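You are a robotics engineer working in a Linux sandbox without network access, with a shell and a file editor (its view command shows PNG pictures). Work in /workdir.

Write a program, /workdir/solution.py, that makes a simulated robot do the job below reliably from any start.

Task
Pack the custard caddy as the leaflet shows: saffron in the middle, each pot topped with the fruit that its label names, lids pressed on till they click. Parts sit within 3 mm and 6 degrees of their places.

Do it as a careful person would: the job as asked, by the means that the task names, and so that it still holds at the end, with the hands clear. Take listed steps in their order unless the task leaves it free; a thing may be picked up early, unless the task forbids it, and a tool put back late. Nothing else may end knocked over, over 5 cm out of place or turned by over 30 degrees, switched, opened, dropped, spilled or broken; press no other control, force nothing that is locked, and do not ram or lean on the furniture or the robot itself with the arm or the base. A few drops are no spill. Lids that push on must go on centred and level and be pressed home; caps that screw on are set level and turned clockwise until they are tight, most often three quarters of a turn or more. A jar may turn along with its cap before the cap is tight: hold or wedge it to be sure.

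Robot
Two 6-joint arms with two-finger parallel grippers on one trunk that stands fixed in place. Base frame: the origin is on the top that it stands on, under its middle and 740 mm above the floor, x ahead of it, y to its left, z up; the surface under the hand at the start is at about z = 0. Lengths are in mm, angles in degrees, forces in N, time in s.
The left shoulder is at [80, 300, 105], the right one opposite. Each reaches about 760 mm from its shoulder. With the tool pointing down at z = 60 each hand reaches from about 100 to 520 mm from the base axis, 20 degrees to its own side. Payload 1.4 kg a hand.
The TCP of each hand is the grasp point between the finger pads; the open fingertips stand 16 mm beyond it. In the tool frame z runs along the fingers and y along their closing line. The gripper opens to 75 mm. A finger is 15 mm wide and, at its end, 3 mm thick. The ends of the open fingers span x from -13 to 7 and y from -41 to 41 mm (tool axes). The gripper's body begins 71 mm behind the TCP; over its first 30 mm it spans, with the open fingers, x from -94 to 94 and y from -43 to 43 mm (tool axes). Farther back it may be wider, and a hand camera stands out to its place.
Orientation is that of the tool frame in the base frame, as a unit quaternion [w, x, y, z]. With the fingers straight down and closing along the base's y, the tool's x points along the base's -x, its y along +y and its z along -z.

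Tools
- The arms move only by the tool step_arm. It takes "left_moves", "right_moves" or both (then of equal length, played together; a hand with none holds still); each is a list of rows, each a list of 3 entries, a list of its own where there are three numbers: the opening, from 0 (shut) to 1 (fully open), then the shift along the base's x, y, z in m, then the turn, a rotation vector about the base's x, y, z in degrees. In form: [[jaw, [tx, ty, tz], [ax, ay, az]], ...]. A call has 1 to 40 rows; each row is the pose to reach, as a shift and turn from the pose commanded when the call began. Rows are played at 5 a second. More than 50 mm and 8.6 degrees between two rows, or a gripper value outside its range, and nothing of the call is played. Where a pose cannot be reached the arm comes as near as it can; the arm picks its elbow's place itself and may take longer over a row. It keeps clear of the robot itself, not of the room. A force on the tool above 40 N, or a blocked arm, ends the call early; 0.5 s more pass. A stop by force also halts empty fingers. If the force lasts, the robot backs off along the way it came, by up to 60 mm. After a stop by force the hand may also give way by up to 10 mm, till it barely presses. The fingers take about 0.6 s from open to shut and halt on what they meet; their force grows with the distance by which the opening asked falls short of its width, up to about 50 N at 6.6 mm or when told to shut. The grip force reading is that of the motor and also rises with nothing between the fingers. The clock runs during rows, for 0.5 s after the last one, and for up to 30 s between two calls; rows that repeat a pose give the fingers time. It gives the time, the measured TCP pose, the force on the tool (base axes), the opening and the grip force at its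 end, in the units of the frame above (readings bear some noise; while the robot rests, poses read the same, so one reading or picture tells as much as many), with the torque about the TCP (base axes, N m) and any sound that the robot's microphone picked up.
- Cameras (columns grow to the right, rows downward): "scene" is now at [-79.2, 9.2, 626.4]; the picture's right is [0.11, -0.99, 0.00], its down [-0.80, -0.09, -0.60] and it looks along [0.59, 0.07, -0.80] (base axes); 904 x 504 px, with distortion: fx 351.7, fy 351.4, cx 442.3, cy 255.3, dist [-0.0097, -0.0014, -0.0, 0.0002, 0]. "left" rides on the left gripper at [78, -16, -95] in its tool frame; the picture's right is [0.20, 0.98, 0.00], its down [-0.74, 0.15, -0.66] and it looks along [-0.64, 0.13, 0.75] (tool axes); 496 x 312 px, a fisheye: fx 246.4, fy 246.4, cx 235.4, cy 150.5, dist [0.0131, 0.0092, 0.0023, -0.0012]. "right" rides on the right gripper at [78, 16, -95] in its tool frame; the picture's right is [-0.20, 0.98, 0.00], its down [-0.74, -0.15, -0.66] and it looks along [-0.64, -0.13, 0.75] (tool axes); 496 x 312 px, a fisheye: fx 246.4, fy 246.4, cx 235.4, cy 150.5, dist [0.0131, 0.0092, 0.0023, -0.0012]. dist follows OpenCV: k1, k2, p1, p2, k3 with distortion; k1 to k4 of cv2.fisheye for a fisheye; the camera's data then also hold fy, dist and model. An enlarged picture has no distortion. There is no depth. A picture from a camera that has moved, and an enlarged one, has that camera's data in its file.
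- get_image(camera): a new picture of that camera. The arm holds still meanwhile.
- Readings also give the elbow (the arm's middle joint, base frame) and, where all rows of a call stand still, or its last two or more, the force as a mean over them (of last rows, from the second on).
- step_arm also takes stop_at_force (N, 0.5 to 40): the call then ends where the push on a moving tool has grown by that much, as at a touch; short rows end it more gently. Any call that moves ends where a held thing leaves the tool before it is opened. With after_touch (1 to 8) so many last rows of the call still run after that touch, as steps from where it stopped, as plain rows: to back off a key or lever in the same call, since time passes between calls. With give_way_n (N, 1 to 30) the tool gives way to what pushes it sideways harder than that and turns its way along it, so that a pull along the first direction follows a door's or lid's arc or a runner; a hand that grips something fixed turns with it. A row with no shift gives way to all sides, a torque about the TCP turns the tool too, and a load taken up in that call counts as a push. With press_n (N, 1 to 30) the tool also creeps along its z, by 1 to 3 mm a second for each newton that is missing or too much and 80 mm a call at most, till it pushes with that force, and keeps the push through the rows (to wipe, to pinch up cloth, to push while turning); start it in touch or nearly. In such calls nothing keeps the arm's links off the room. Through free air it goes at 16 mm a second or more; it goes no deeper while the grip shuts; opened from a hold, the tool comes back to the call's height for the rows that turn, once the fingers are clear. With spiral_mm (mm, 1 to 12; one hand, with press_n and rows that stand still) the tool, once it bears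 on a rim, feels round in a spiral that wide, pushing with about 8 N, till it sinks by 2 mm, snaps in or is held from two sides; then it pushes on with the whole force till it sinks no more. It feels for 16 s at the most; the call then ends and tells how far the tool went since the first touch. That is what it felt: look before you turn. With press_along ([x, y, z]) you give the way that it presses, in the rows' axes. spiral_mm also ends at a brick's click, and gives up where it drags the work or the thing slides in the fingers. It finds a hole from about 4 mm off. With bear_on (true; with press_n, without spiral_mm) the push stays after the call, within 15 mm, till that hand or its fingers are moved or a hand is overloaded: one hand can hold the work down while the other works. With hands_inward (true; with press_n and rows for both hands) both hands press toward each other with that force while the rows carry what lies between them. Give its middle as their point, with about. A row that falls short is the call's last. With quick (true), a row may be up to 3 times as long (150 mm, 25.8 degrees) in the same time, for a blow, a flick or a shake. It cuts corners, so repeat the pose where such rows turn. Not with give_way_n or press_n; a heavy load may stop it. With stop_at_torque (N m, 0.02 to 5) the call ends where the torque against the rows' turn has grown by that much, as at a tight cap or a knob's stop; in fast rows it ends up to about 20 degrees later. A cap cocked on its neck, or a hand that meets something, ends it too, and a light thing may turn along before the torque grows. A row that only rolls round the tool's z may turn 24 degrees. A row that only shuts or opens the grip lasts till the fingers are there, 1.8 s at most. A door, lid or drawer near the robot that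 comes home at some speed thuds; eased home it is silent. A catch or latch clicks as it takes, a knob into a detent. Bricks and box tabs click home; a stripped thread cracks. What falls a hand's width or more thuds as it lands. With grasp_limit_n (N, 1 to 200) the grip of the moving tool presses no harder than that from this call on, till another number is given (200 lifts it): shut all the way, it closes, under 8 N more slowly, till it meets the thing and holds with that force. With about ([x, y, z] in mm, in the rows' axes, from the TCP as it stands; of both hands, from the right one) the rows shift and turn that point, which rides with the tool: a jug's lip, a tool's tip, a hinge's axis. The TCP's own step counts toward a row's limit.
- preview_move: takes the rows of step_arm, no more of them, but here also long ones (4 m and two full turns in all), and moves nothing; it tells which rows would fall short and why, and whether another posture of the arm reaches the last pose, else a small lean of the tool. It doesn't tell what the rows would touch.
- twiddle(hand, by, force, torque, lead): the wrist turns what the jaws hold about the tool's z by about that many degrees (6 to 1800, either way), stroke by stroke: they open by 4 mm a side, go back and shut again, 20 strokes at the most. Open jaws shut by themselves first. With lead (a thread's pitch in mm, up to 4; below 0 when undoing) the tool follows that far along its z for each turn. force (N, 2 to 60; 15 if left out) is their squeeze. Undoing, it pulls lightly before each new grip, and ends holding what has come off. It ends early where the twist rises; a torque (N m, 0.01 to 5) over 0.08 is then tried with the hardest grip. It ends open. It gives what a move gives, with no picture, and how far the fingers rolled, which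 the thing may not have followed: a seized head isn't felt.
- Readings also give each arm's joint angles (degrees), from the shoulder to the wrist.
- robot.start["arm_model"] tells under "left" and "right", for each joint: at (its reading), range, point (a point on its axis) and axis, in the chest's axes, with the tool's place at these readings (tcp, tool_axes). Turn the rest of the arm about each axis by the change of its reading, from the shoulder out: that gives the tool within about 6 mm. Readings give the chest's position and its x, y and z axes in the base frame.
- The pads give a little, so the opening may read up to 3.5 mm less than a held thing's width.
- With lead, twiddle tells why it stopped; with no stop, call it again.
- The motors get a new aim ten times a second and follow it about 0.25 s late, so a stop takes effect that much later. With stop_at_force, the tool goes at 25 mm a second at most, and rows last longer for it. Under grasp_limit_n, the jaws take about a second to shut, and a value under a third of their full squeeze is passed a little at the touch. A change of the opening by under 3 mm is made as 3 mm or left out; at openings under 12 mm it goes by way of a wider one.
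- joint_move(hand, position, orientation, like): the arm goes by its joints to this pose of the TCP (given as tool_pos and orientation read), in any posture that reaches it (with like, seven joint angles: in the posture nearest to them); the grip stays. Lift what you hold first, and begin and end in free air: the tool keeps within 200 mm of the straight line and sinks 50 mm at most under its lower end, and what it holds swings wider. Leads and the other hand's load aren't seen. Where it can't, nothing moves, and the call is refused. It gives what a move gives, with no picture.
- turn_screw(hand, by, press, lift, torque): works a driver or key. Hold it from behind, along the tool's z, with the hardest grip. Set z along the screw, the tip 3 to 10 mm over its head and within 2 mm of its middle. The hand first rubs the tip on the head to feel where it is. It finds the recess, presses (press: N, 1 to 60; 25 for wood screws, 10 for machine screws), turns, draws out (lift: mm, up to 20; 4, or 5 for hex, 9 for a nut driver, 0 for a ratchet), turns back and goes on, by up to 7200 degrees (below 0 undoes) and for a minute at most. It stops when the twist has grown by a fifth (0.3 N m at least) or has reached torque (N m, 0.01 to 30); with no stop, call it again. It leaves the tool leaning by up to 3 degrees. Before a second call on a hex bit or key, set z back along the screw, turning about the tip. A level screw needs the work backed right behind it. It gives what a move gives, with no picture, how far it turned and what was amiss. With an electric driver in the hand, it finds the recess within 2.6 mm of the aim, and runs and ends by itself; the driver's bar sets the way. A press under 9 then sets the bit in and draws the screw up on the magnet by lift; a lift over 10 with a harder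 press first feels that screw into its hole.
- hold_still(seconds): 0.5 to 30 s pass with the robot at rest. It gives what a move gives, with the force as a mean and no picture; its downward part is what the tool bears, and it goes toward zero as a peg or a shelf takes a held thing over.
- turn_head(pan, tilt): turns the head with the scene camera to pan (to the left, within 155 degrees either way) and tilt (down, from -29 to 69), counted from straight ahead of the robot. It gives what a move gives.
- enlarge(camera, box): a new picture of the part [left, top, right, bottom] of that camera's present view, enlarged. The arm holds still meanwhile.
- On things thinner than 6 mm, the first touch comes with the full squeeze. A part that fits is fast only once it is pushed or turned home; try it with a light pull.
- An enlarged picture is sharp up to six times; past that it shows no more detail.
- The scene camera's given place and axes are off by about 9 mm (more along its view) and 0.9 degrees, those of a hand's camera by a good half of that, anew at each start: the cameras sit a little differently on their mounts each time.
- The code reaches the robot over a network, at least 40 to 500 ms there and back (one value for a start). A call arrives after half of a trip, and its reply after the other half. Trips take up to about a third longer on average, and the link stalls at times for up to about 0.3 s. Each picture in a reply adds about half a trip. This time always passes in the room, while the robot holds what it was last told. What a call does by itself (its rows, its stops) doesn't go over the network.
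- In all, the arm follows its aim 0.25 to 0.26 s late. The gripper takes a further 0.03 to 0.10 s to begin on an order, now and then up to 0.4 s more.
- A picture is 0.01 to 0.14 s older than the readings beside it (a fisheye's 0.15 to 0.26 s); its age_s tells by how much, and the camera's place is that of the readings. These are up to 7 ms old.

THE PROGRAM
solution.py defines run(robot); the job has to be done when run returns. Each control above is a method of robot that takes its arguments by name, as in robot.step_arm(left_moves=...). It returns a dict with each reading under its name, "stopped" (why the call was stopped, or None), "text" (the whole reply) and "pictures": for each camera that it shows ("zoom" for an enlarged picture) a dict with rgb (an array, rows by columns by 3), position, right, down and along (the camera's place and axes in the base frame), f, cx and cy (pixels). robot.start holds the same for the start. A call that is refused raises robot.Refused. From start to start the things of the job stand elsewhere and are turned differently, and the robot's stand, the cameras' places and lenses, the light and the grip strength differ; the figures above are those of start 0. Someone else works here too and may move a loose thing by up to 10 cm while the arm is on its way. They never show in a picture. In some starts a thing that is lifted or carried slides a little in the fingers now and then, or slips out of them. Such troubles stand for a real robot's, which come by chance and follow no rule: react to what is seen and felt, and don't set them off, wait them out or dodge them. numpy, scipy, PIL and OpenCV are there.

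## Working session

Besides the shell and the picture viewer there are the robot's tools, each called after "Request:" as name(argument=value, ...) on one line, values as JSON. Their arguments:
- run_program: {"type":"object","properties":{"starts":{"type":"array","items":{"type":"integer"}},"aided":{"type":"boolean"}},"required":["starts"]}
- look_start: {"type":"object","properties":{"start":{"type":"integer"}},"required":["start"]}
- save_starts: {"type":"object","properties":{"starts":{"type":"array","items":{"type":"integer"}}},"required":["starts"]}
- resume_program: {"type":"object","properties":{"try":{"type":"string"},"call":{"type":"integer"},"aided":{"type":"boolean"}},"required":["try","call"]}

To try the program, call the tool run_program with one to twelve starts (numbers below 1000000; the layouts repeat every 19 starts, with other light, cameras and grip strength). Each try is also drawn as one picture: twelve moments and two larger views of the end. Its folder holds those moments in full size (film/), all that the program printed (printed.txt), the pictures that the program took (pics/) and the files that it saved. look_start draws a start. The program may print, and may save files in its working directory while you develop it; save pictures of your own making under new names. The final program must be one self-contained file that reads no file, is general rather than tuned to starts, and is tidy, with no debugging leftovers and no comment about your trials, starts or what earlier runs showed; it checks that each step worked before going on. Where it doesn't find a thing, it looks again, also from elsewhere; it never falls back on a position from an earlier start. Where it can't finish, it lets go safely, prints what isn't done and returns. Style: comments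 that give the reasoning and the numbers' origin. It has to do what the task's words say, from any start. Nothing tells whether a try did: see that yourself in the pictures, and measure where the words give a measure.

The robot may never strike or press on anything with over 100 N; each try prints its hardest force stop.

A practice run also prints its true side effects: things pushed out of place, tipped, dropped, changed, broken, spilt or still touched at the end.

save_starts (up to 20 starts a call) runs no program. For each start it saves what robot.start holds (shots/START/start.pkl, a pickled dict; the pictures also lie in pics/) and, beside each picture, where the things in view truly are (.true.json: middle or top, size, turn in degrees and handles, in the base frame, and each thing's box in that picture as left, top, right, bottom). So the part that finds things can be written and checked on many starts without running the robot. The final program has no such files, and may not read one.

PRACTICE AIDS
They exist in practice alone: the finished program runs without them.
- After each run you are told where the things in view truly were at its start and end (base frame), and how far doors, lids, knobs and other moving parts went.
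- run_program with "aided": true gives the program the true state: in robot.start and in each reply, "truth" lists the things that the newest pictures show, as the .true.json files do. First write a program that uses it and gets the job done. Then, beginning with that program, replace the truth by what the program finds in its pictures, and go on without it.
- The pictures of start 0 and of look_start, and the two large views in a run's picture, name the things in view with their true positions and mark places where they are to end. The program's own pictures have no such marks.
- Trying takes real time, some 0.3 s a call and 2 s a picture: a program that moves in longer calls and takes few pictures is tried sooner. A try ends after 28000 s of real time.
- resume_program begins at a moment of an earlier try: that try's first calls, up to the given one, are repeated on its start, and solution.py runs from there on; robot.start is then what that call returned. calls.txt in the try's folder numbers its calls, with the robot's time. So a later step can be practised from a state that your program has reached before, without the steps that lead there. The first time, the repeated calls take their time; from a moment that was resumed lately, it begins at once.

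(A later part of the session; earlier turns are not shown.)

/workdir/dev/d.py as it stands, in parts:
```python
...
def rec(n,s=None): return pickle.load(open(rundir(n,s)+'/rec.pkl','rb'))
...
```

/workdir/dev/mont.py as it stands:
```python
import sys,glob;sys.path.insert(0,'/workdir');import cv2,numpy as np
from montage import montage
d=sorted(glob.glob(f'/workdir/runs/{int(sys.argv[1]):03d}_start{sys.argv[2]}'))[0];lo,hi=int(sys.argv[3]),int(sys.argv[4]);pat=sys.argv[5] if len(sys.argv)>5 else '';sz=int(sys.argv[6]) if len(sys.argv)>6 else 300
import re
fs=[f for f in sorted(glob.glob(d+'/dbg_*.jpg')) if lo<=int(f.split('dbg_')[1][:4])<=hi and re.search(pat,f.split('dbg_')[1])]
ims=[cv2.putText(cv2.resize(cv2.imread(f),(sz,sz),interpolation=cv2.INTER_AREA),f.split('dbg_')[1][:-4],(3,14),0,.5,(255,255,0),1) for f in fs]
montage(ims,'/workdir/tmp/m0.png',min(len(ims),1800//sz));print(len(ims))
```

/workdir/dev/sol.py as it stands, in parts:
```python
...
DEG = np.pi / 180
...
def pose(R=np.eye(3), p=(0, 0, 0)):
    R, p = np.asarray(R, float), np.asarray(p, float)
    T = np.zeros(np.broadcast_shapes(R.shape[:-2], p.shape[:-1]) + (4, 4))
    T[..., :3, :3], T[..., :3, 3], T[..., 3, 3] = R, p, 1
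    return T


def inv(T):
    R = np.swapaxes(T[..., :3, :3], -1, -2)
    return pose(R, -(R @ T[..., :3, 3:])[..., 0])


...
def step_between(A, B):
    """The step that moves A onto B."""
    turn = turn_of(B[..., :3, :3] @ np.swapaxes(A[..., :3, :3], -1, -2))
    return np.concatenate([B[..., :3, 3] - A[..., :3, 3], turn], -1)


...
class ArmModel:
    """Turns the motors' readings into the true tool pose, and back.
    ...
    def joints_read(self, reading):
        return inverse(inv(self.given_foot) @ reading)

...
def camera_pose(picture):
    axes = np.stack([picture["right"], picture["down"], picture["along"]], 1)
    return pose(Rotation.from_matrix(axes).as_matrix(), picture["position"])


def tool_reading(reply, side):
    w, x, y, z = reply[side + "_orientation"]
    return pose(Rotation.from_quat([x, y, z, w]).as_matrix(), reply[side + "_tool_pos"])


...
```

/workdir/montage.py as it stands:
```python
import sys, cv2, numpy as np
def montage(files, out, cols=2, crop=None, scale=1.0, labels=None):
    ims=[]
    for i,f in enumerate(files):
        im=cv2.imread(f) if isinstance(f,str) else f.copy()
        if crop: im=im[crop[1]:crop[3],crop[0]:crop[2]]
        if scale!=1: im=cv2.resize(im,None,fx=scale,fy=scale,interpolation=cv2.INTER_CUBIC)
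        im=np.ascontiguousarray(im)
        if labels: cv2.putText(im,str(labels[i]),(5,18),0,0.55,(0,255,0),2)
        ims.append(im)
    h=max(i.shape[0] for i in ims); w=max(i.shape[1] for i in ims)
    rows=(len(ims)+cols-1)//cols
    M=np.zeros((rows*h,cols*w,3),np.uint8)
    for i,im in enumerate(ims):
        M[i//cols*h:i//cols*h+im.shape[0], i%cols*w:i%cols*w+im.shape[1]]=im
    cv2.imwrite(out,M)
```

View /workdir/tmp/m0.png

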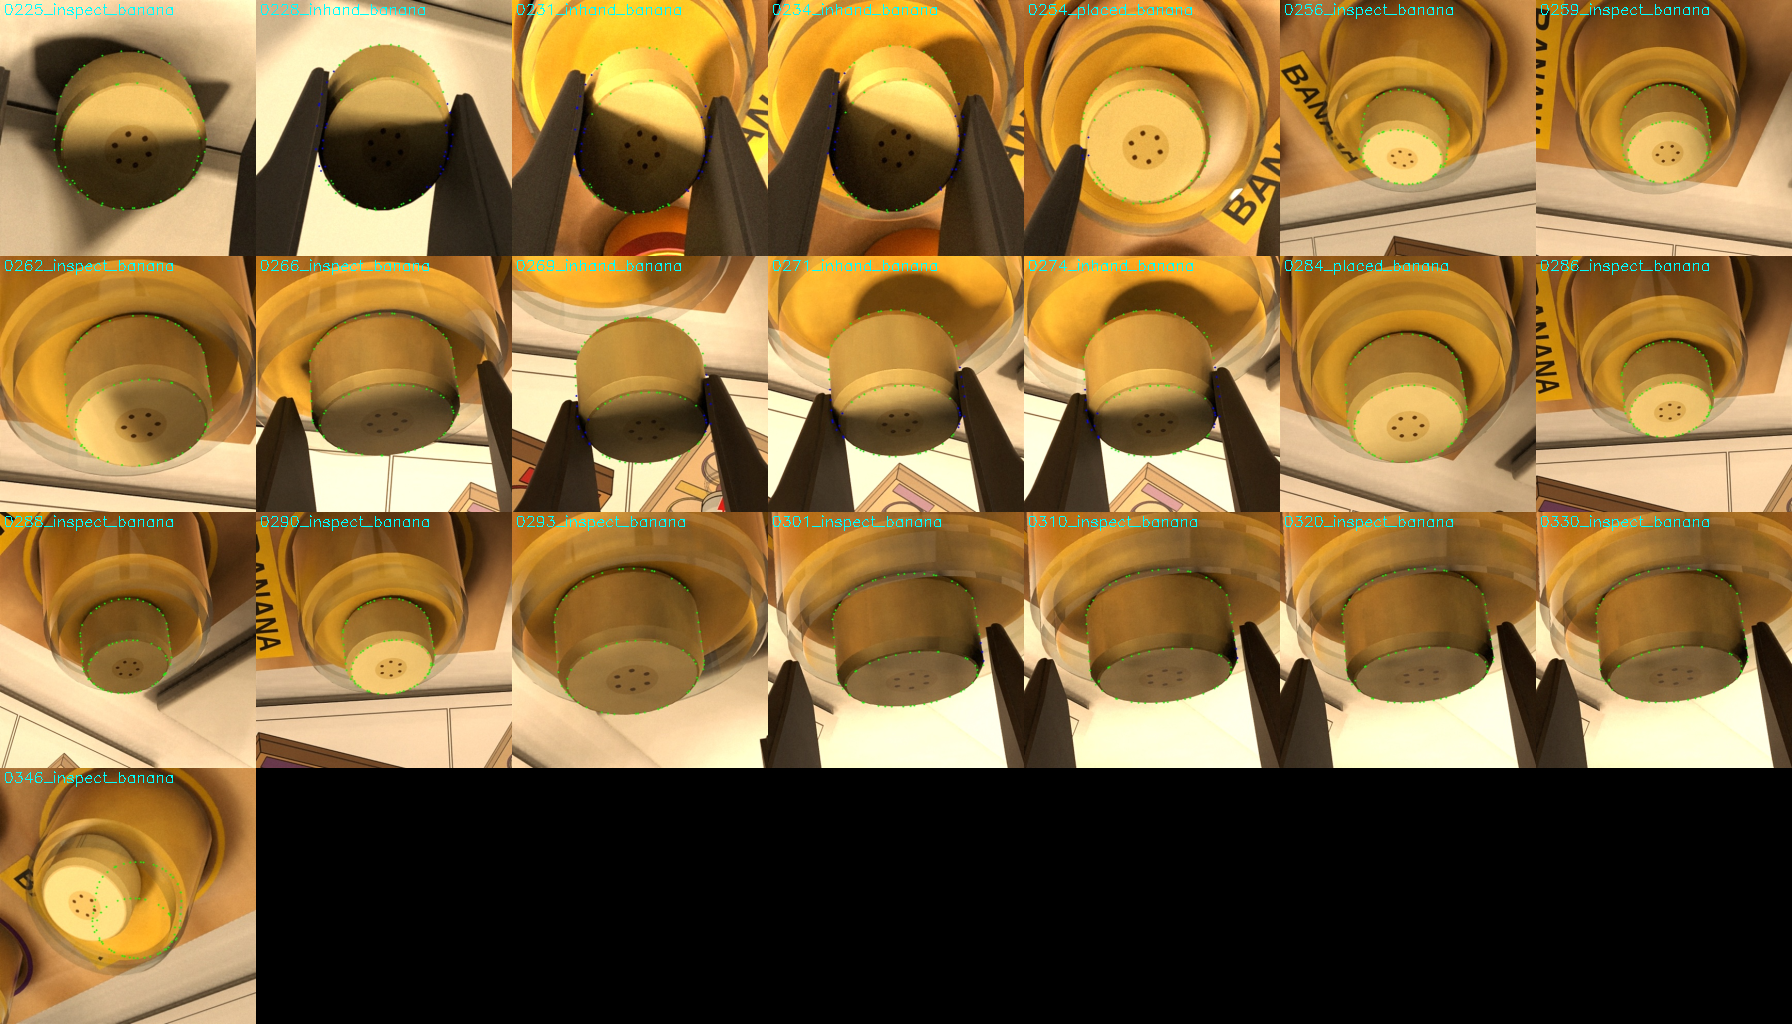

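```bash
cd /workdir/dev && python3 - <<'EOF'
from rp import *
for run,s in ((27,8),(27,2),(27,3),(27,4),(25,0)):
  r=rec(run,s)
  for side in ('left','right'):
    gm,e=r['models'][side];M=[];T=None
    for k,(n,kw,q) in enumerate(r['log'],1):
        if side+'_tool_pos' in q: T=tool_reading(q,side)
        if n=='enlarge' and kw['camera']==side:
            M.append(step_between(pose(),inv(T)@camera_pose(q['pictures']['zoom'])@inv(gm)))
    M=np.array(M);M[:,3:]/=DEG
    print(s,side,len(M),'mean',M.mean(0).round(2),'sd',M.std(0).round(2),'gm',gm[:3,3].round(1))
EOF
python3 mont.py 27 1 100 268 pot 256
```

```text
8 left 73 mean [-0.18 -0.76 -0.1   0.16  0.02 -0.03] sd [0.33 0.52 0.22 0.07 0.06 0.05] gm [ 78.4 -15.5 -95. ]
8 right 41 mean [ 0.01 -0.25  0.04  0.07 -0.01 -0.05] sd [0.21 0.26 0.17 0.06 0.06 0.05] gm [ 77.7  16.4 -94.4]
2 left 60 mean [-0.24 -0.44 -0.22 -0.1   0.06 -0.02] sd [0.25 0.62 0.21 0.06 0.05 0.07] gm [ 78.7 -15.7 -95.1]
2 right 105 mean [ 0.03 -0.23  0.17  0.03 -0.01 -0.02] sd [0.31 0.3  0.23 0.05 0.05 0.05] gm [ 77.8  16.6 -94.4]
3 left 86 mean [-0.18 -0.35  0.01  0.02  0.04  0.01] sd [0.45 0.6  0.25 0.06 0.08 0.04] gm [ 78.6 -15.6 -95.5]
3 right 73 mean [ 0.04 -0.33 -0.13  0.07 -0.11  0.02] sd [0.34 0.51 0.27 0.07 0.08 0.07] gm [ 77.6  16.4 -94.1]
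4 left 61 mean [ 0.31  0.08 -0.   -0.04  0.03 -0.03] sd [0.24 0.42 0.24 0.07 0.08 0.07] gm [ 77.2 -15.8 -95.1]
4 right 66 mean [ 0.01  0.54  0.2  -0.05  0.01  0.01] sd [0.38 0.47 0.2  0.09 0.09 0.06] gm [ 78.   15.5 -94.6]
0 left 525 mean [-0.31  0.43  0.08  0.11 -0.03  0.01] sd [0.4  0.35 0.24 0.07 0.07 0.05] gm [ 77.7 -17.2 -95.1]
0 right 46 mean [ 0.02  0.1   0.06 -0.02 -0.04 -0.01] sd [0.39 0.39 0.19 0.08 0.07 0.05] gm [ 78.2  16.2 -94.6]
32
```

```bash
cd /workdir/dev && python3 - <<'EOF'
from rp import *
for run,s,side in ((27,8,'left'),(27,2,'left')):
    r=rec(run,s);gm,e=r['models'][side];T=None;out=[];m=ArmModel(side,gm,e)
    for k,(n,kw,q) in enumerate(r['log'],1):
        if side+'_tool_pos' in q: T=tool_reading(q,side);w=q[side+'_gripper_width'];ja=q[side+'_joint angles']
        if n=='enlarge' and kw['camera']==side and r['log'][k-2][0]!='enlarge':
            C=camera_pose(q['pictures']['zoom'])@inv(gm);d=step_between(pose(),inv(T)@C);qa=np.array(ja)[[0,1,3,4,5,6]]
            if k>120: print(k,'w%3.0f'%w,d[:3].round(1),(d[3:]/DEG).round(1),'q',(m.joints_read(T)/DEG).round(),'T-J',(m.joints_read(T)/DEG-qa).round(1),'C-J',(m.joints_read(C)/DEG-qa).round(1))
    break
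EOF
```

```text
149 w 75 [ 0.3 -0.6 -0.1] [ 0.1  0.1 -0.1] q [-8. -7. 17. 70. -3.  7.] T-J [-15.2   0.  -90.1   0.1 -90.   13.9] C-J [-15.2   0.  -90.1   0.1 -90.1  13.8]
151 w 75 [-0.1 -0.3  0.1] [ 0.1  0.  -0.1] q [-10.  -4.  25.  60.  -2.   6.] T-J [-19.6  -0.  -90.    0.  -90.   11. ] C-J [-19.6   0.  -90.    0.1 -90.1  10.9]
155 w 75 [ 0.3 -0.5 -0.2] [0.2 0.  0. ] q [-9.  0. 31. 48. -2.  5.] T-J [-18.6   0.  -90.1   0.  -89.9  10.5] C-J [-18.6  -0.  -90.    0.1 -90.1  10.5]
158 w 55 [ 0.  -0.5 -0.3] [ 0.   0.  -0.1] q [-9. -2. 24. 58. -2.  6.] T-J [-18.2   0.1 -90.1   0.1 -90.1  10.9] C-J [-18.2   0.  -90.1   0.2 -90.1  10.7]
160 w 55 [ 0.2 -0.4  0. ] [ 0.2  0.1 -0. ] q [-54.  40. -31.  69.   0.  -5.] T-J [-108.2    0.1  -90.    -0.   -89.9   -9.9] C-J [-108.2    0.1  -90.     0.   -90.1   -9.9]
163 w 55 [-0.  -1.2  0.2] [ 0.3  0.1 -0. ] q [-54.  42. -33.  71.   0.  -5.] T-J [-108.6    0.   -90.1    0.1  -90.   -10.3] C-J [-108.6    0.2  -90.4    0.3  -90.2  -10.3]
168 w 68 [-0.1 -0.7  0.3] [0.1 0.1 0. ] q [-54.  42. -38.  75.  -1.  -5.] T-J [-108.    -0.1  -90.    -0.   -90.1  -10.1] C-J [-108.     0.1  -90.2    0.1  -90.2  -10.1]
171 w 75 [-0.2 -0.2 -0.3] [ 0.1 -0.  -0.1] q [ 21. -12.  22.  70.  -3.   6.] T-J [ 41.8   0.1 -90.1   0.1 -90.   11.2] C-J [ 41.8   0.1 -90.2   0.1 -90.1  11.1]
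173 w 75 [ 0.  -0.2  0.1] [0.1 0.  0. ] q [ 20. -10.  30.  59.  -1.   5.] T-J [ 39.2  -0.  -90.1   0.  -89.9   9.5] C-J [ 39.3   0.  -90.1   0.  -90.    9.6]
176 w 75 [-0.4 -0.2 -0.2] [ 0.1 -0.1  0. ] q [19. -5. 36. 48. -1.  4.] T-J [ 37.6   0.1 -90.1   0.1 -90.    7.3] C-J [ 37.6   0.1 -90.2   0.  -90.1   7.4]
179 w 55 [-0.6 -0.3 -0.1] [ 0.1 -0.   0. ] q [19. -7. 29. 57. -1.  4.] T-J [ 37.4  -0.  -90.1   0.1 -89.9   7.2] C-J [ 37.3   0.1 -90.2   0.1 -90.    7.2]
182 w 55 [ 0.1 -0.6  0.2] [ 0.2  0.1 -0. ] q [-37.  38. -27.  67.   0.  -3.] T-J [-73.5  -0.1 -90.   -0.1 -89.8  -5.9] C-J [-73.4   0.1 -90.1   0.  -90.1  -5.9]
185 w 55 [ 0.1 -0.7 -0.2] [ 0.2 -0.  -0. ] q [-37.  38. -24.  64.   0.  -3.] T-J [-73.9   0.1 -90.1   0.1 -89.9  -5.6] C-J [-73.9   0.1 -90.    0.1 -90.1  -5.7]
192 w 68 [-0.1 -0.4 -0.3] [0.2 0.  0. ] q [-37.  38. -29.  68.  -0.  -3.] T-J [-73.9  -0.  -89.9  -0.1 -89.9  -5.9] C-J [-73.8   0.  -90.1   0.1 -90.1  -5.9]
195 w 75 [ 0.1 -0.6 -0.2] [ 0.1  0.  -0.1] q [-19.  25. -22.  74.  -0.  -4.] T-J [-38.3   0.  -90.    0.  -90.   -8.8] C-J [-38.4   0.  -90.    0.1 -90.1  -8.8]
197 w 75 [-0.1 -0.2  0. ] [0.1 0.1 0. ] q [-20.  28. -15.  66.   1.  -5.] T-J [-39.6  -0.1 -89.8  -0.1 -90.1  -9.1] C-J [-39.6   0.  -90.    0.1 -90.1  -9.1]
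201 w 75 [-0.2 -0.6 -0.1] [ 0.1  0.  -0.1] q [-20.  32. -10.  57.   1.  -5.] T-J [-39.8  -0.  -89.9   0.  -89.9  -9.4] C-J [-39.8   0.  -90.1   0.1 -90.1  -9.4]
204 w 55 [ 0.1 -0.6  0. ] [ 0.1  0.1 -0. ] q [-20.  32. -17.  66.   1.  -4.] T-J [-39.5  -0.  -90.   -0.  -90.   -8.9] C-J [-39.6   0.  -90.1   0.1 -90.1  -9. ]
206 w 55 [ 0.1 -1.3 -0.1] [ 0.2  0.  -0.1] q [-46.  21.  -1.  59.  -1.   3.] T-J [-92.    0.  -90.1   0.1 -89.9   6.5] C-J [-92.1  -0.  -90.1   0.1 -90.1   6.3]
209 w 55 [ 0.2 -0.8 -0.2] [ 0.2  0.1 -0.1] q [-46.  21.   2.  56.  -2.   3.] T-J [-91.6   0.  -90.    0.  -89.9   6.6] C-J [-91.7  -0.  -90.    0.1 -90.1   6.5]
215 w 68 [-0.1 -0.7  0. ] [ 0.2  0.  -0. ] q [-46.  21.  -3.  60.  -2.   4.] T-J [-91.   -0.  -90.1   0.  -90.    7.6] C-J [-91.    0.  -90.2   0.1 -90.1   7.5]
218 w 49 [ 0.  -0.3 -0.1] [ 0.   0.1 -0. ] q [-25. -21.  32.  72.   5. -25.] T-J [-50.   -0.1 -89.9  -0.  -90.  -50.9] C-J [-50.   0. -90.   0. -90. -51.]
220 w 49 [-0.3 -0.1  0.3] [ 0.1 -0.  -0. ] q [-23. -18.  40.  61.   4. -23.] T-J [-45.9  -0.  -90.    0.1 -90.  -46.7] C-J [-45.8   0.  -90.   -0.1 -90.1 -46.6]
225 w 49 [-0.2 -0.3  0. ] [ 0.2 -0.  -0. ] q [-22. -13.  48.  48.   4. -22.] T-J [-44.3   0.  -90.1   0.1 -90.  -44.5] C-J [-44.2  -0.  -90.    0.  -90.1 -44.5]
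228 w 24 [-0.1 -0.3  0. ] [ 0.1  0.1 -0. ] q [-22. -16.  40.  58.   3. -22.] T-J [-43.7  -0.  -90.   -0.  -90.  -43.9] C-J [-43.6   0.1 -90.1  -0.  -90.1 -43.9]
231 w 24 [-1.2 -1.7  0.2] [ 0.2 -0.   0. ] q [-47.  35. -22.  77.  14. 108.] T-J [-94.4   0.1 -90.3   0.2 -90.1 215.4] C-J [-94.5  -0.2 -89.7   0.2 -90.1 215.3]
234 w 24 [-0.9 -1.7  0.1] [ 0.3 -0.  -0. ] q [-47.  35. -18.  73.  14. 108.] T-J [-94.4   0.  -90.    0.  -90.  216.2] C-J [-94.5  -0.1 -89.8   0.3 -89.9 216. ]
238 w 24 [-0.7 -1.5 -0.1] [ 0.2 -0.   0. ] q [-47.  34. -16.  71.  13. 108.] T-J [-94.2   0.  -90.1   0.2 -90.1 216.4] C-J [-94.3  -0.2 -89.8   0.2 -90.  216.3]
242 w 24 [-1.1 -1.4 -0.1] [ 0.2 -0.1 -0.1] q [-47.  34. -15.  70.  13. 108.] T-J [-94.2  -0.1 -90.   -0.1 -90.  216.4] C-J [-94.3  -0.2 -89.8   0.2 -90.  216.2]
245 w 24 [-0.8 -1.5 -0.2] [ 0.2 -0.1 -0. ] q [-47.  34. -15.  70.  14. 108.] T-J [-94.4   0.  -90.1   0.  -90.  215.5] C-J [-94.4  -0.2 -89.8   0.2 -90.  215.5]
250 w 24 [-0.8 -1.5 -0.2] [ 0.2 -0.1 -0.1] q [-47.  34. -16.  71.  13. 108.] T-J [-94.   -0.  -90.   -0.  -89.9 215.6] C-J [-94.1  -0.2 -89.7   0.1 -90.  215.5]
253 w 33 [-0.5 -1.7 -0.3] [ 0.2 -0.1  0. ] q [-47.  34. -25.  79.  13. 108.] T-J [-93.5   0.  -90.   -0.  -90.  216.3] C-J [-93.5  -0.2 -89.7   0.2 -90.1 216.3]
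256 w 37 [-0.1 -0.6 -0.5] [0.2 0.  0. ] q [-37.  13.  -7.  59.   2.  -3.] T-J [-74.9  -0.  -90.    0.  -90.   -6.5] C-J [-74.9  -0.  -90.1   0.1 -90.2  -6.5]
346 w 33 [-0.2 -1.1 -0. ] [0.2 0.1 0. ] q [-34.  22. -21.  70.  -8.  13.] T-J [-67.5  -0.1 -89.9  -0.1 -90.   27. ] C-J [-67.6   0.1 -90.2   0.2 -90.1  26.9]
```

View /workdir/tmp/m0.png

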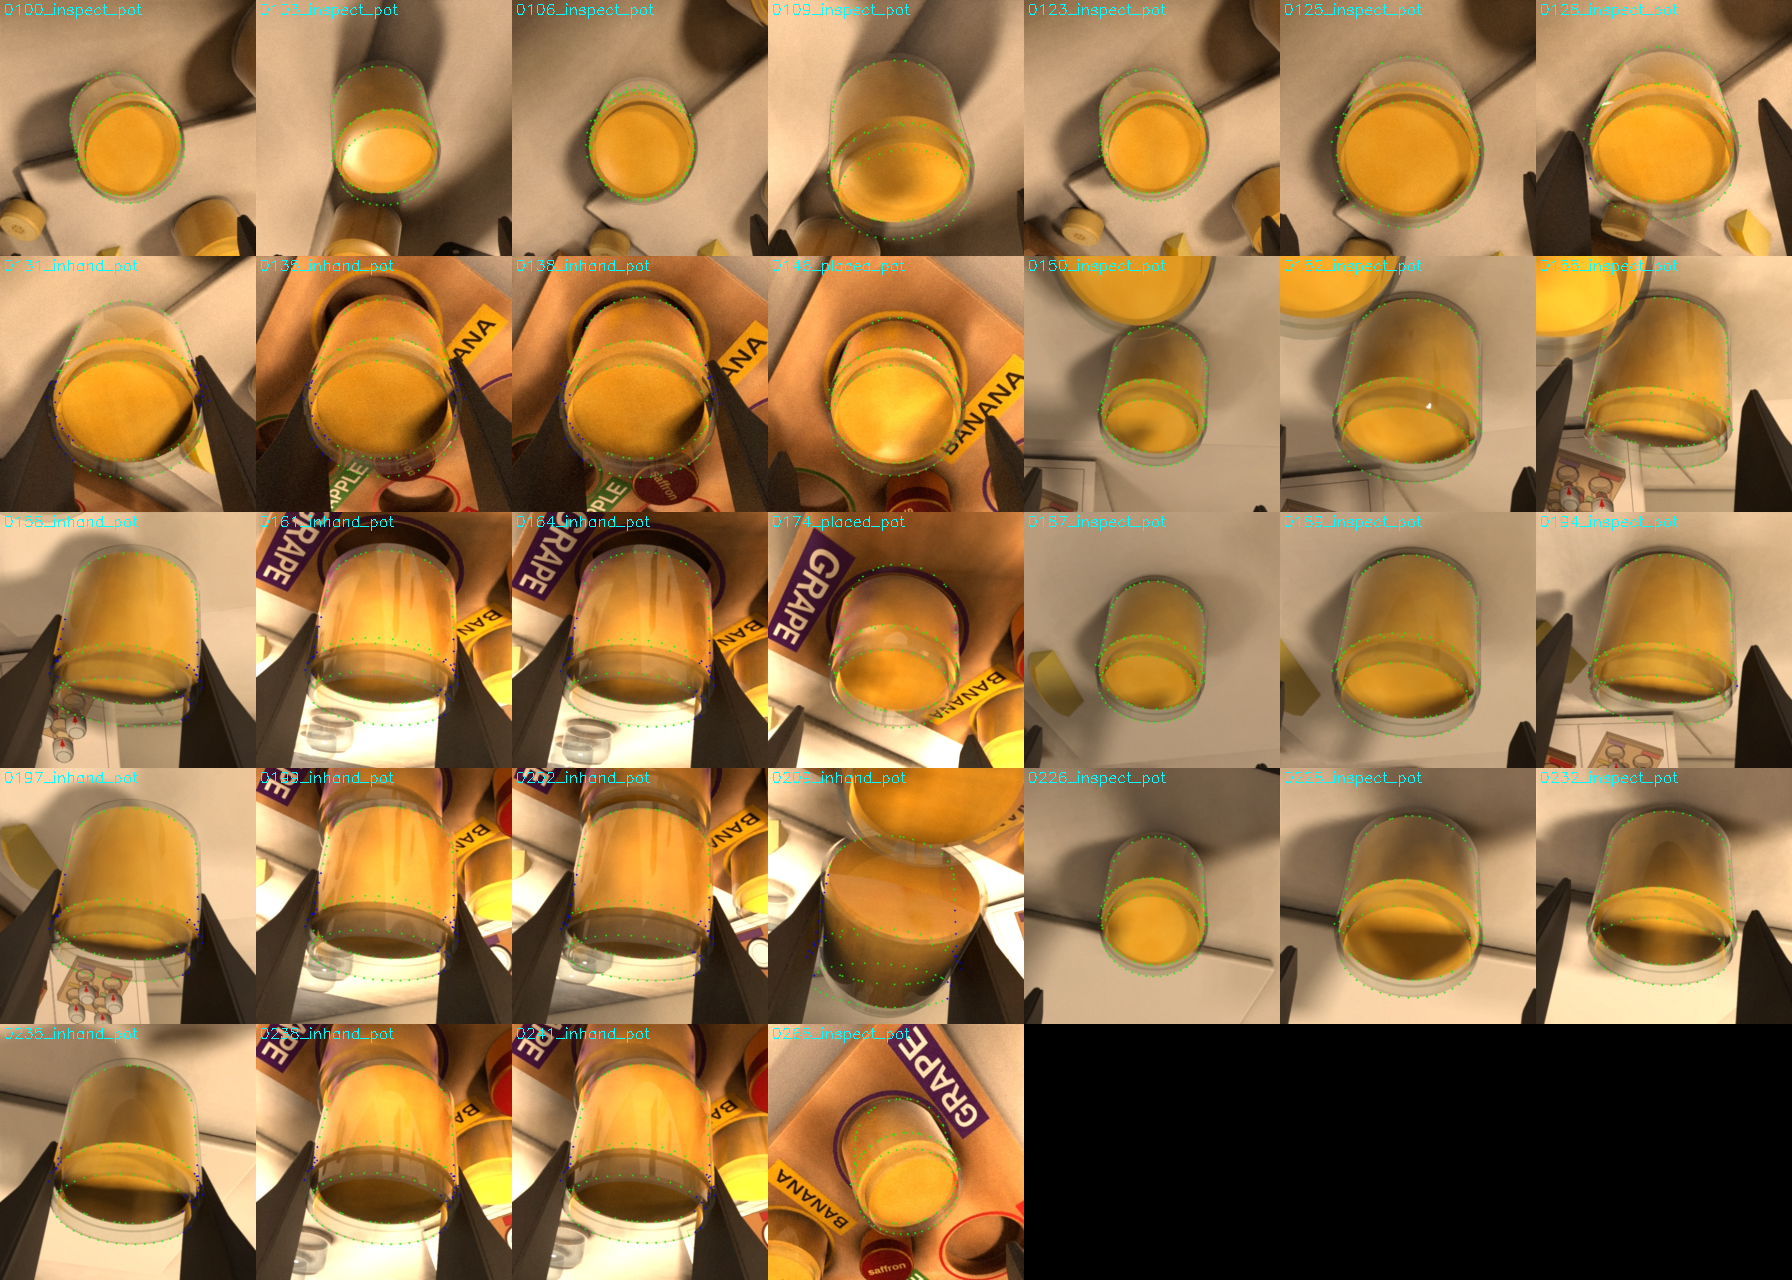

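```bash
cd /workdir && wc -l src/*.py && cat build.sh
```

```text
    8 src/00_head.py
   99 src/10_geometry.py
  136 src/20_kinematics.py
  292 src/30_edges.py
   68 src/35_solids.py
  216 src/40_shapes.py
  187 src/50_robot.py
   78 src/60_room.py
  256 src/70_survey.py
  193 src/80_plan.py
  461 src/90_job.py
 1994 total
#!/bin/bash
# ./build.sh [extra files]: solution.py = src/*.py + extras ; also dev/sol.py (no extras) for offline use
cd /workdir; cat src/*.py > dev/sol.py; cat dev/sol.py "$@" > solution.py; python3 -m py_compile solution.py
```

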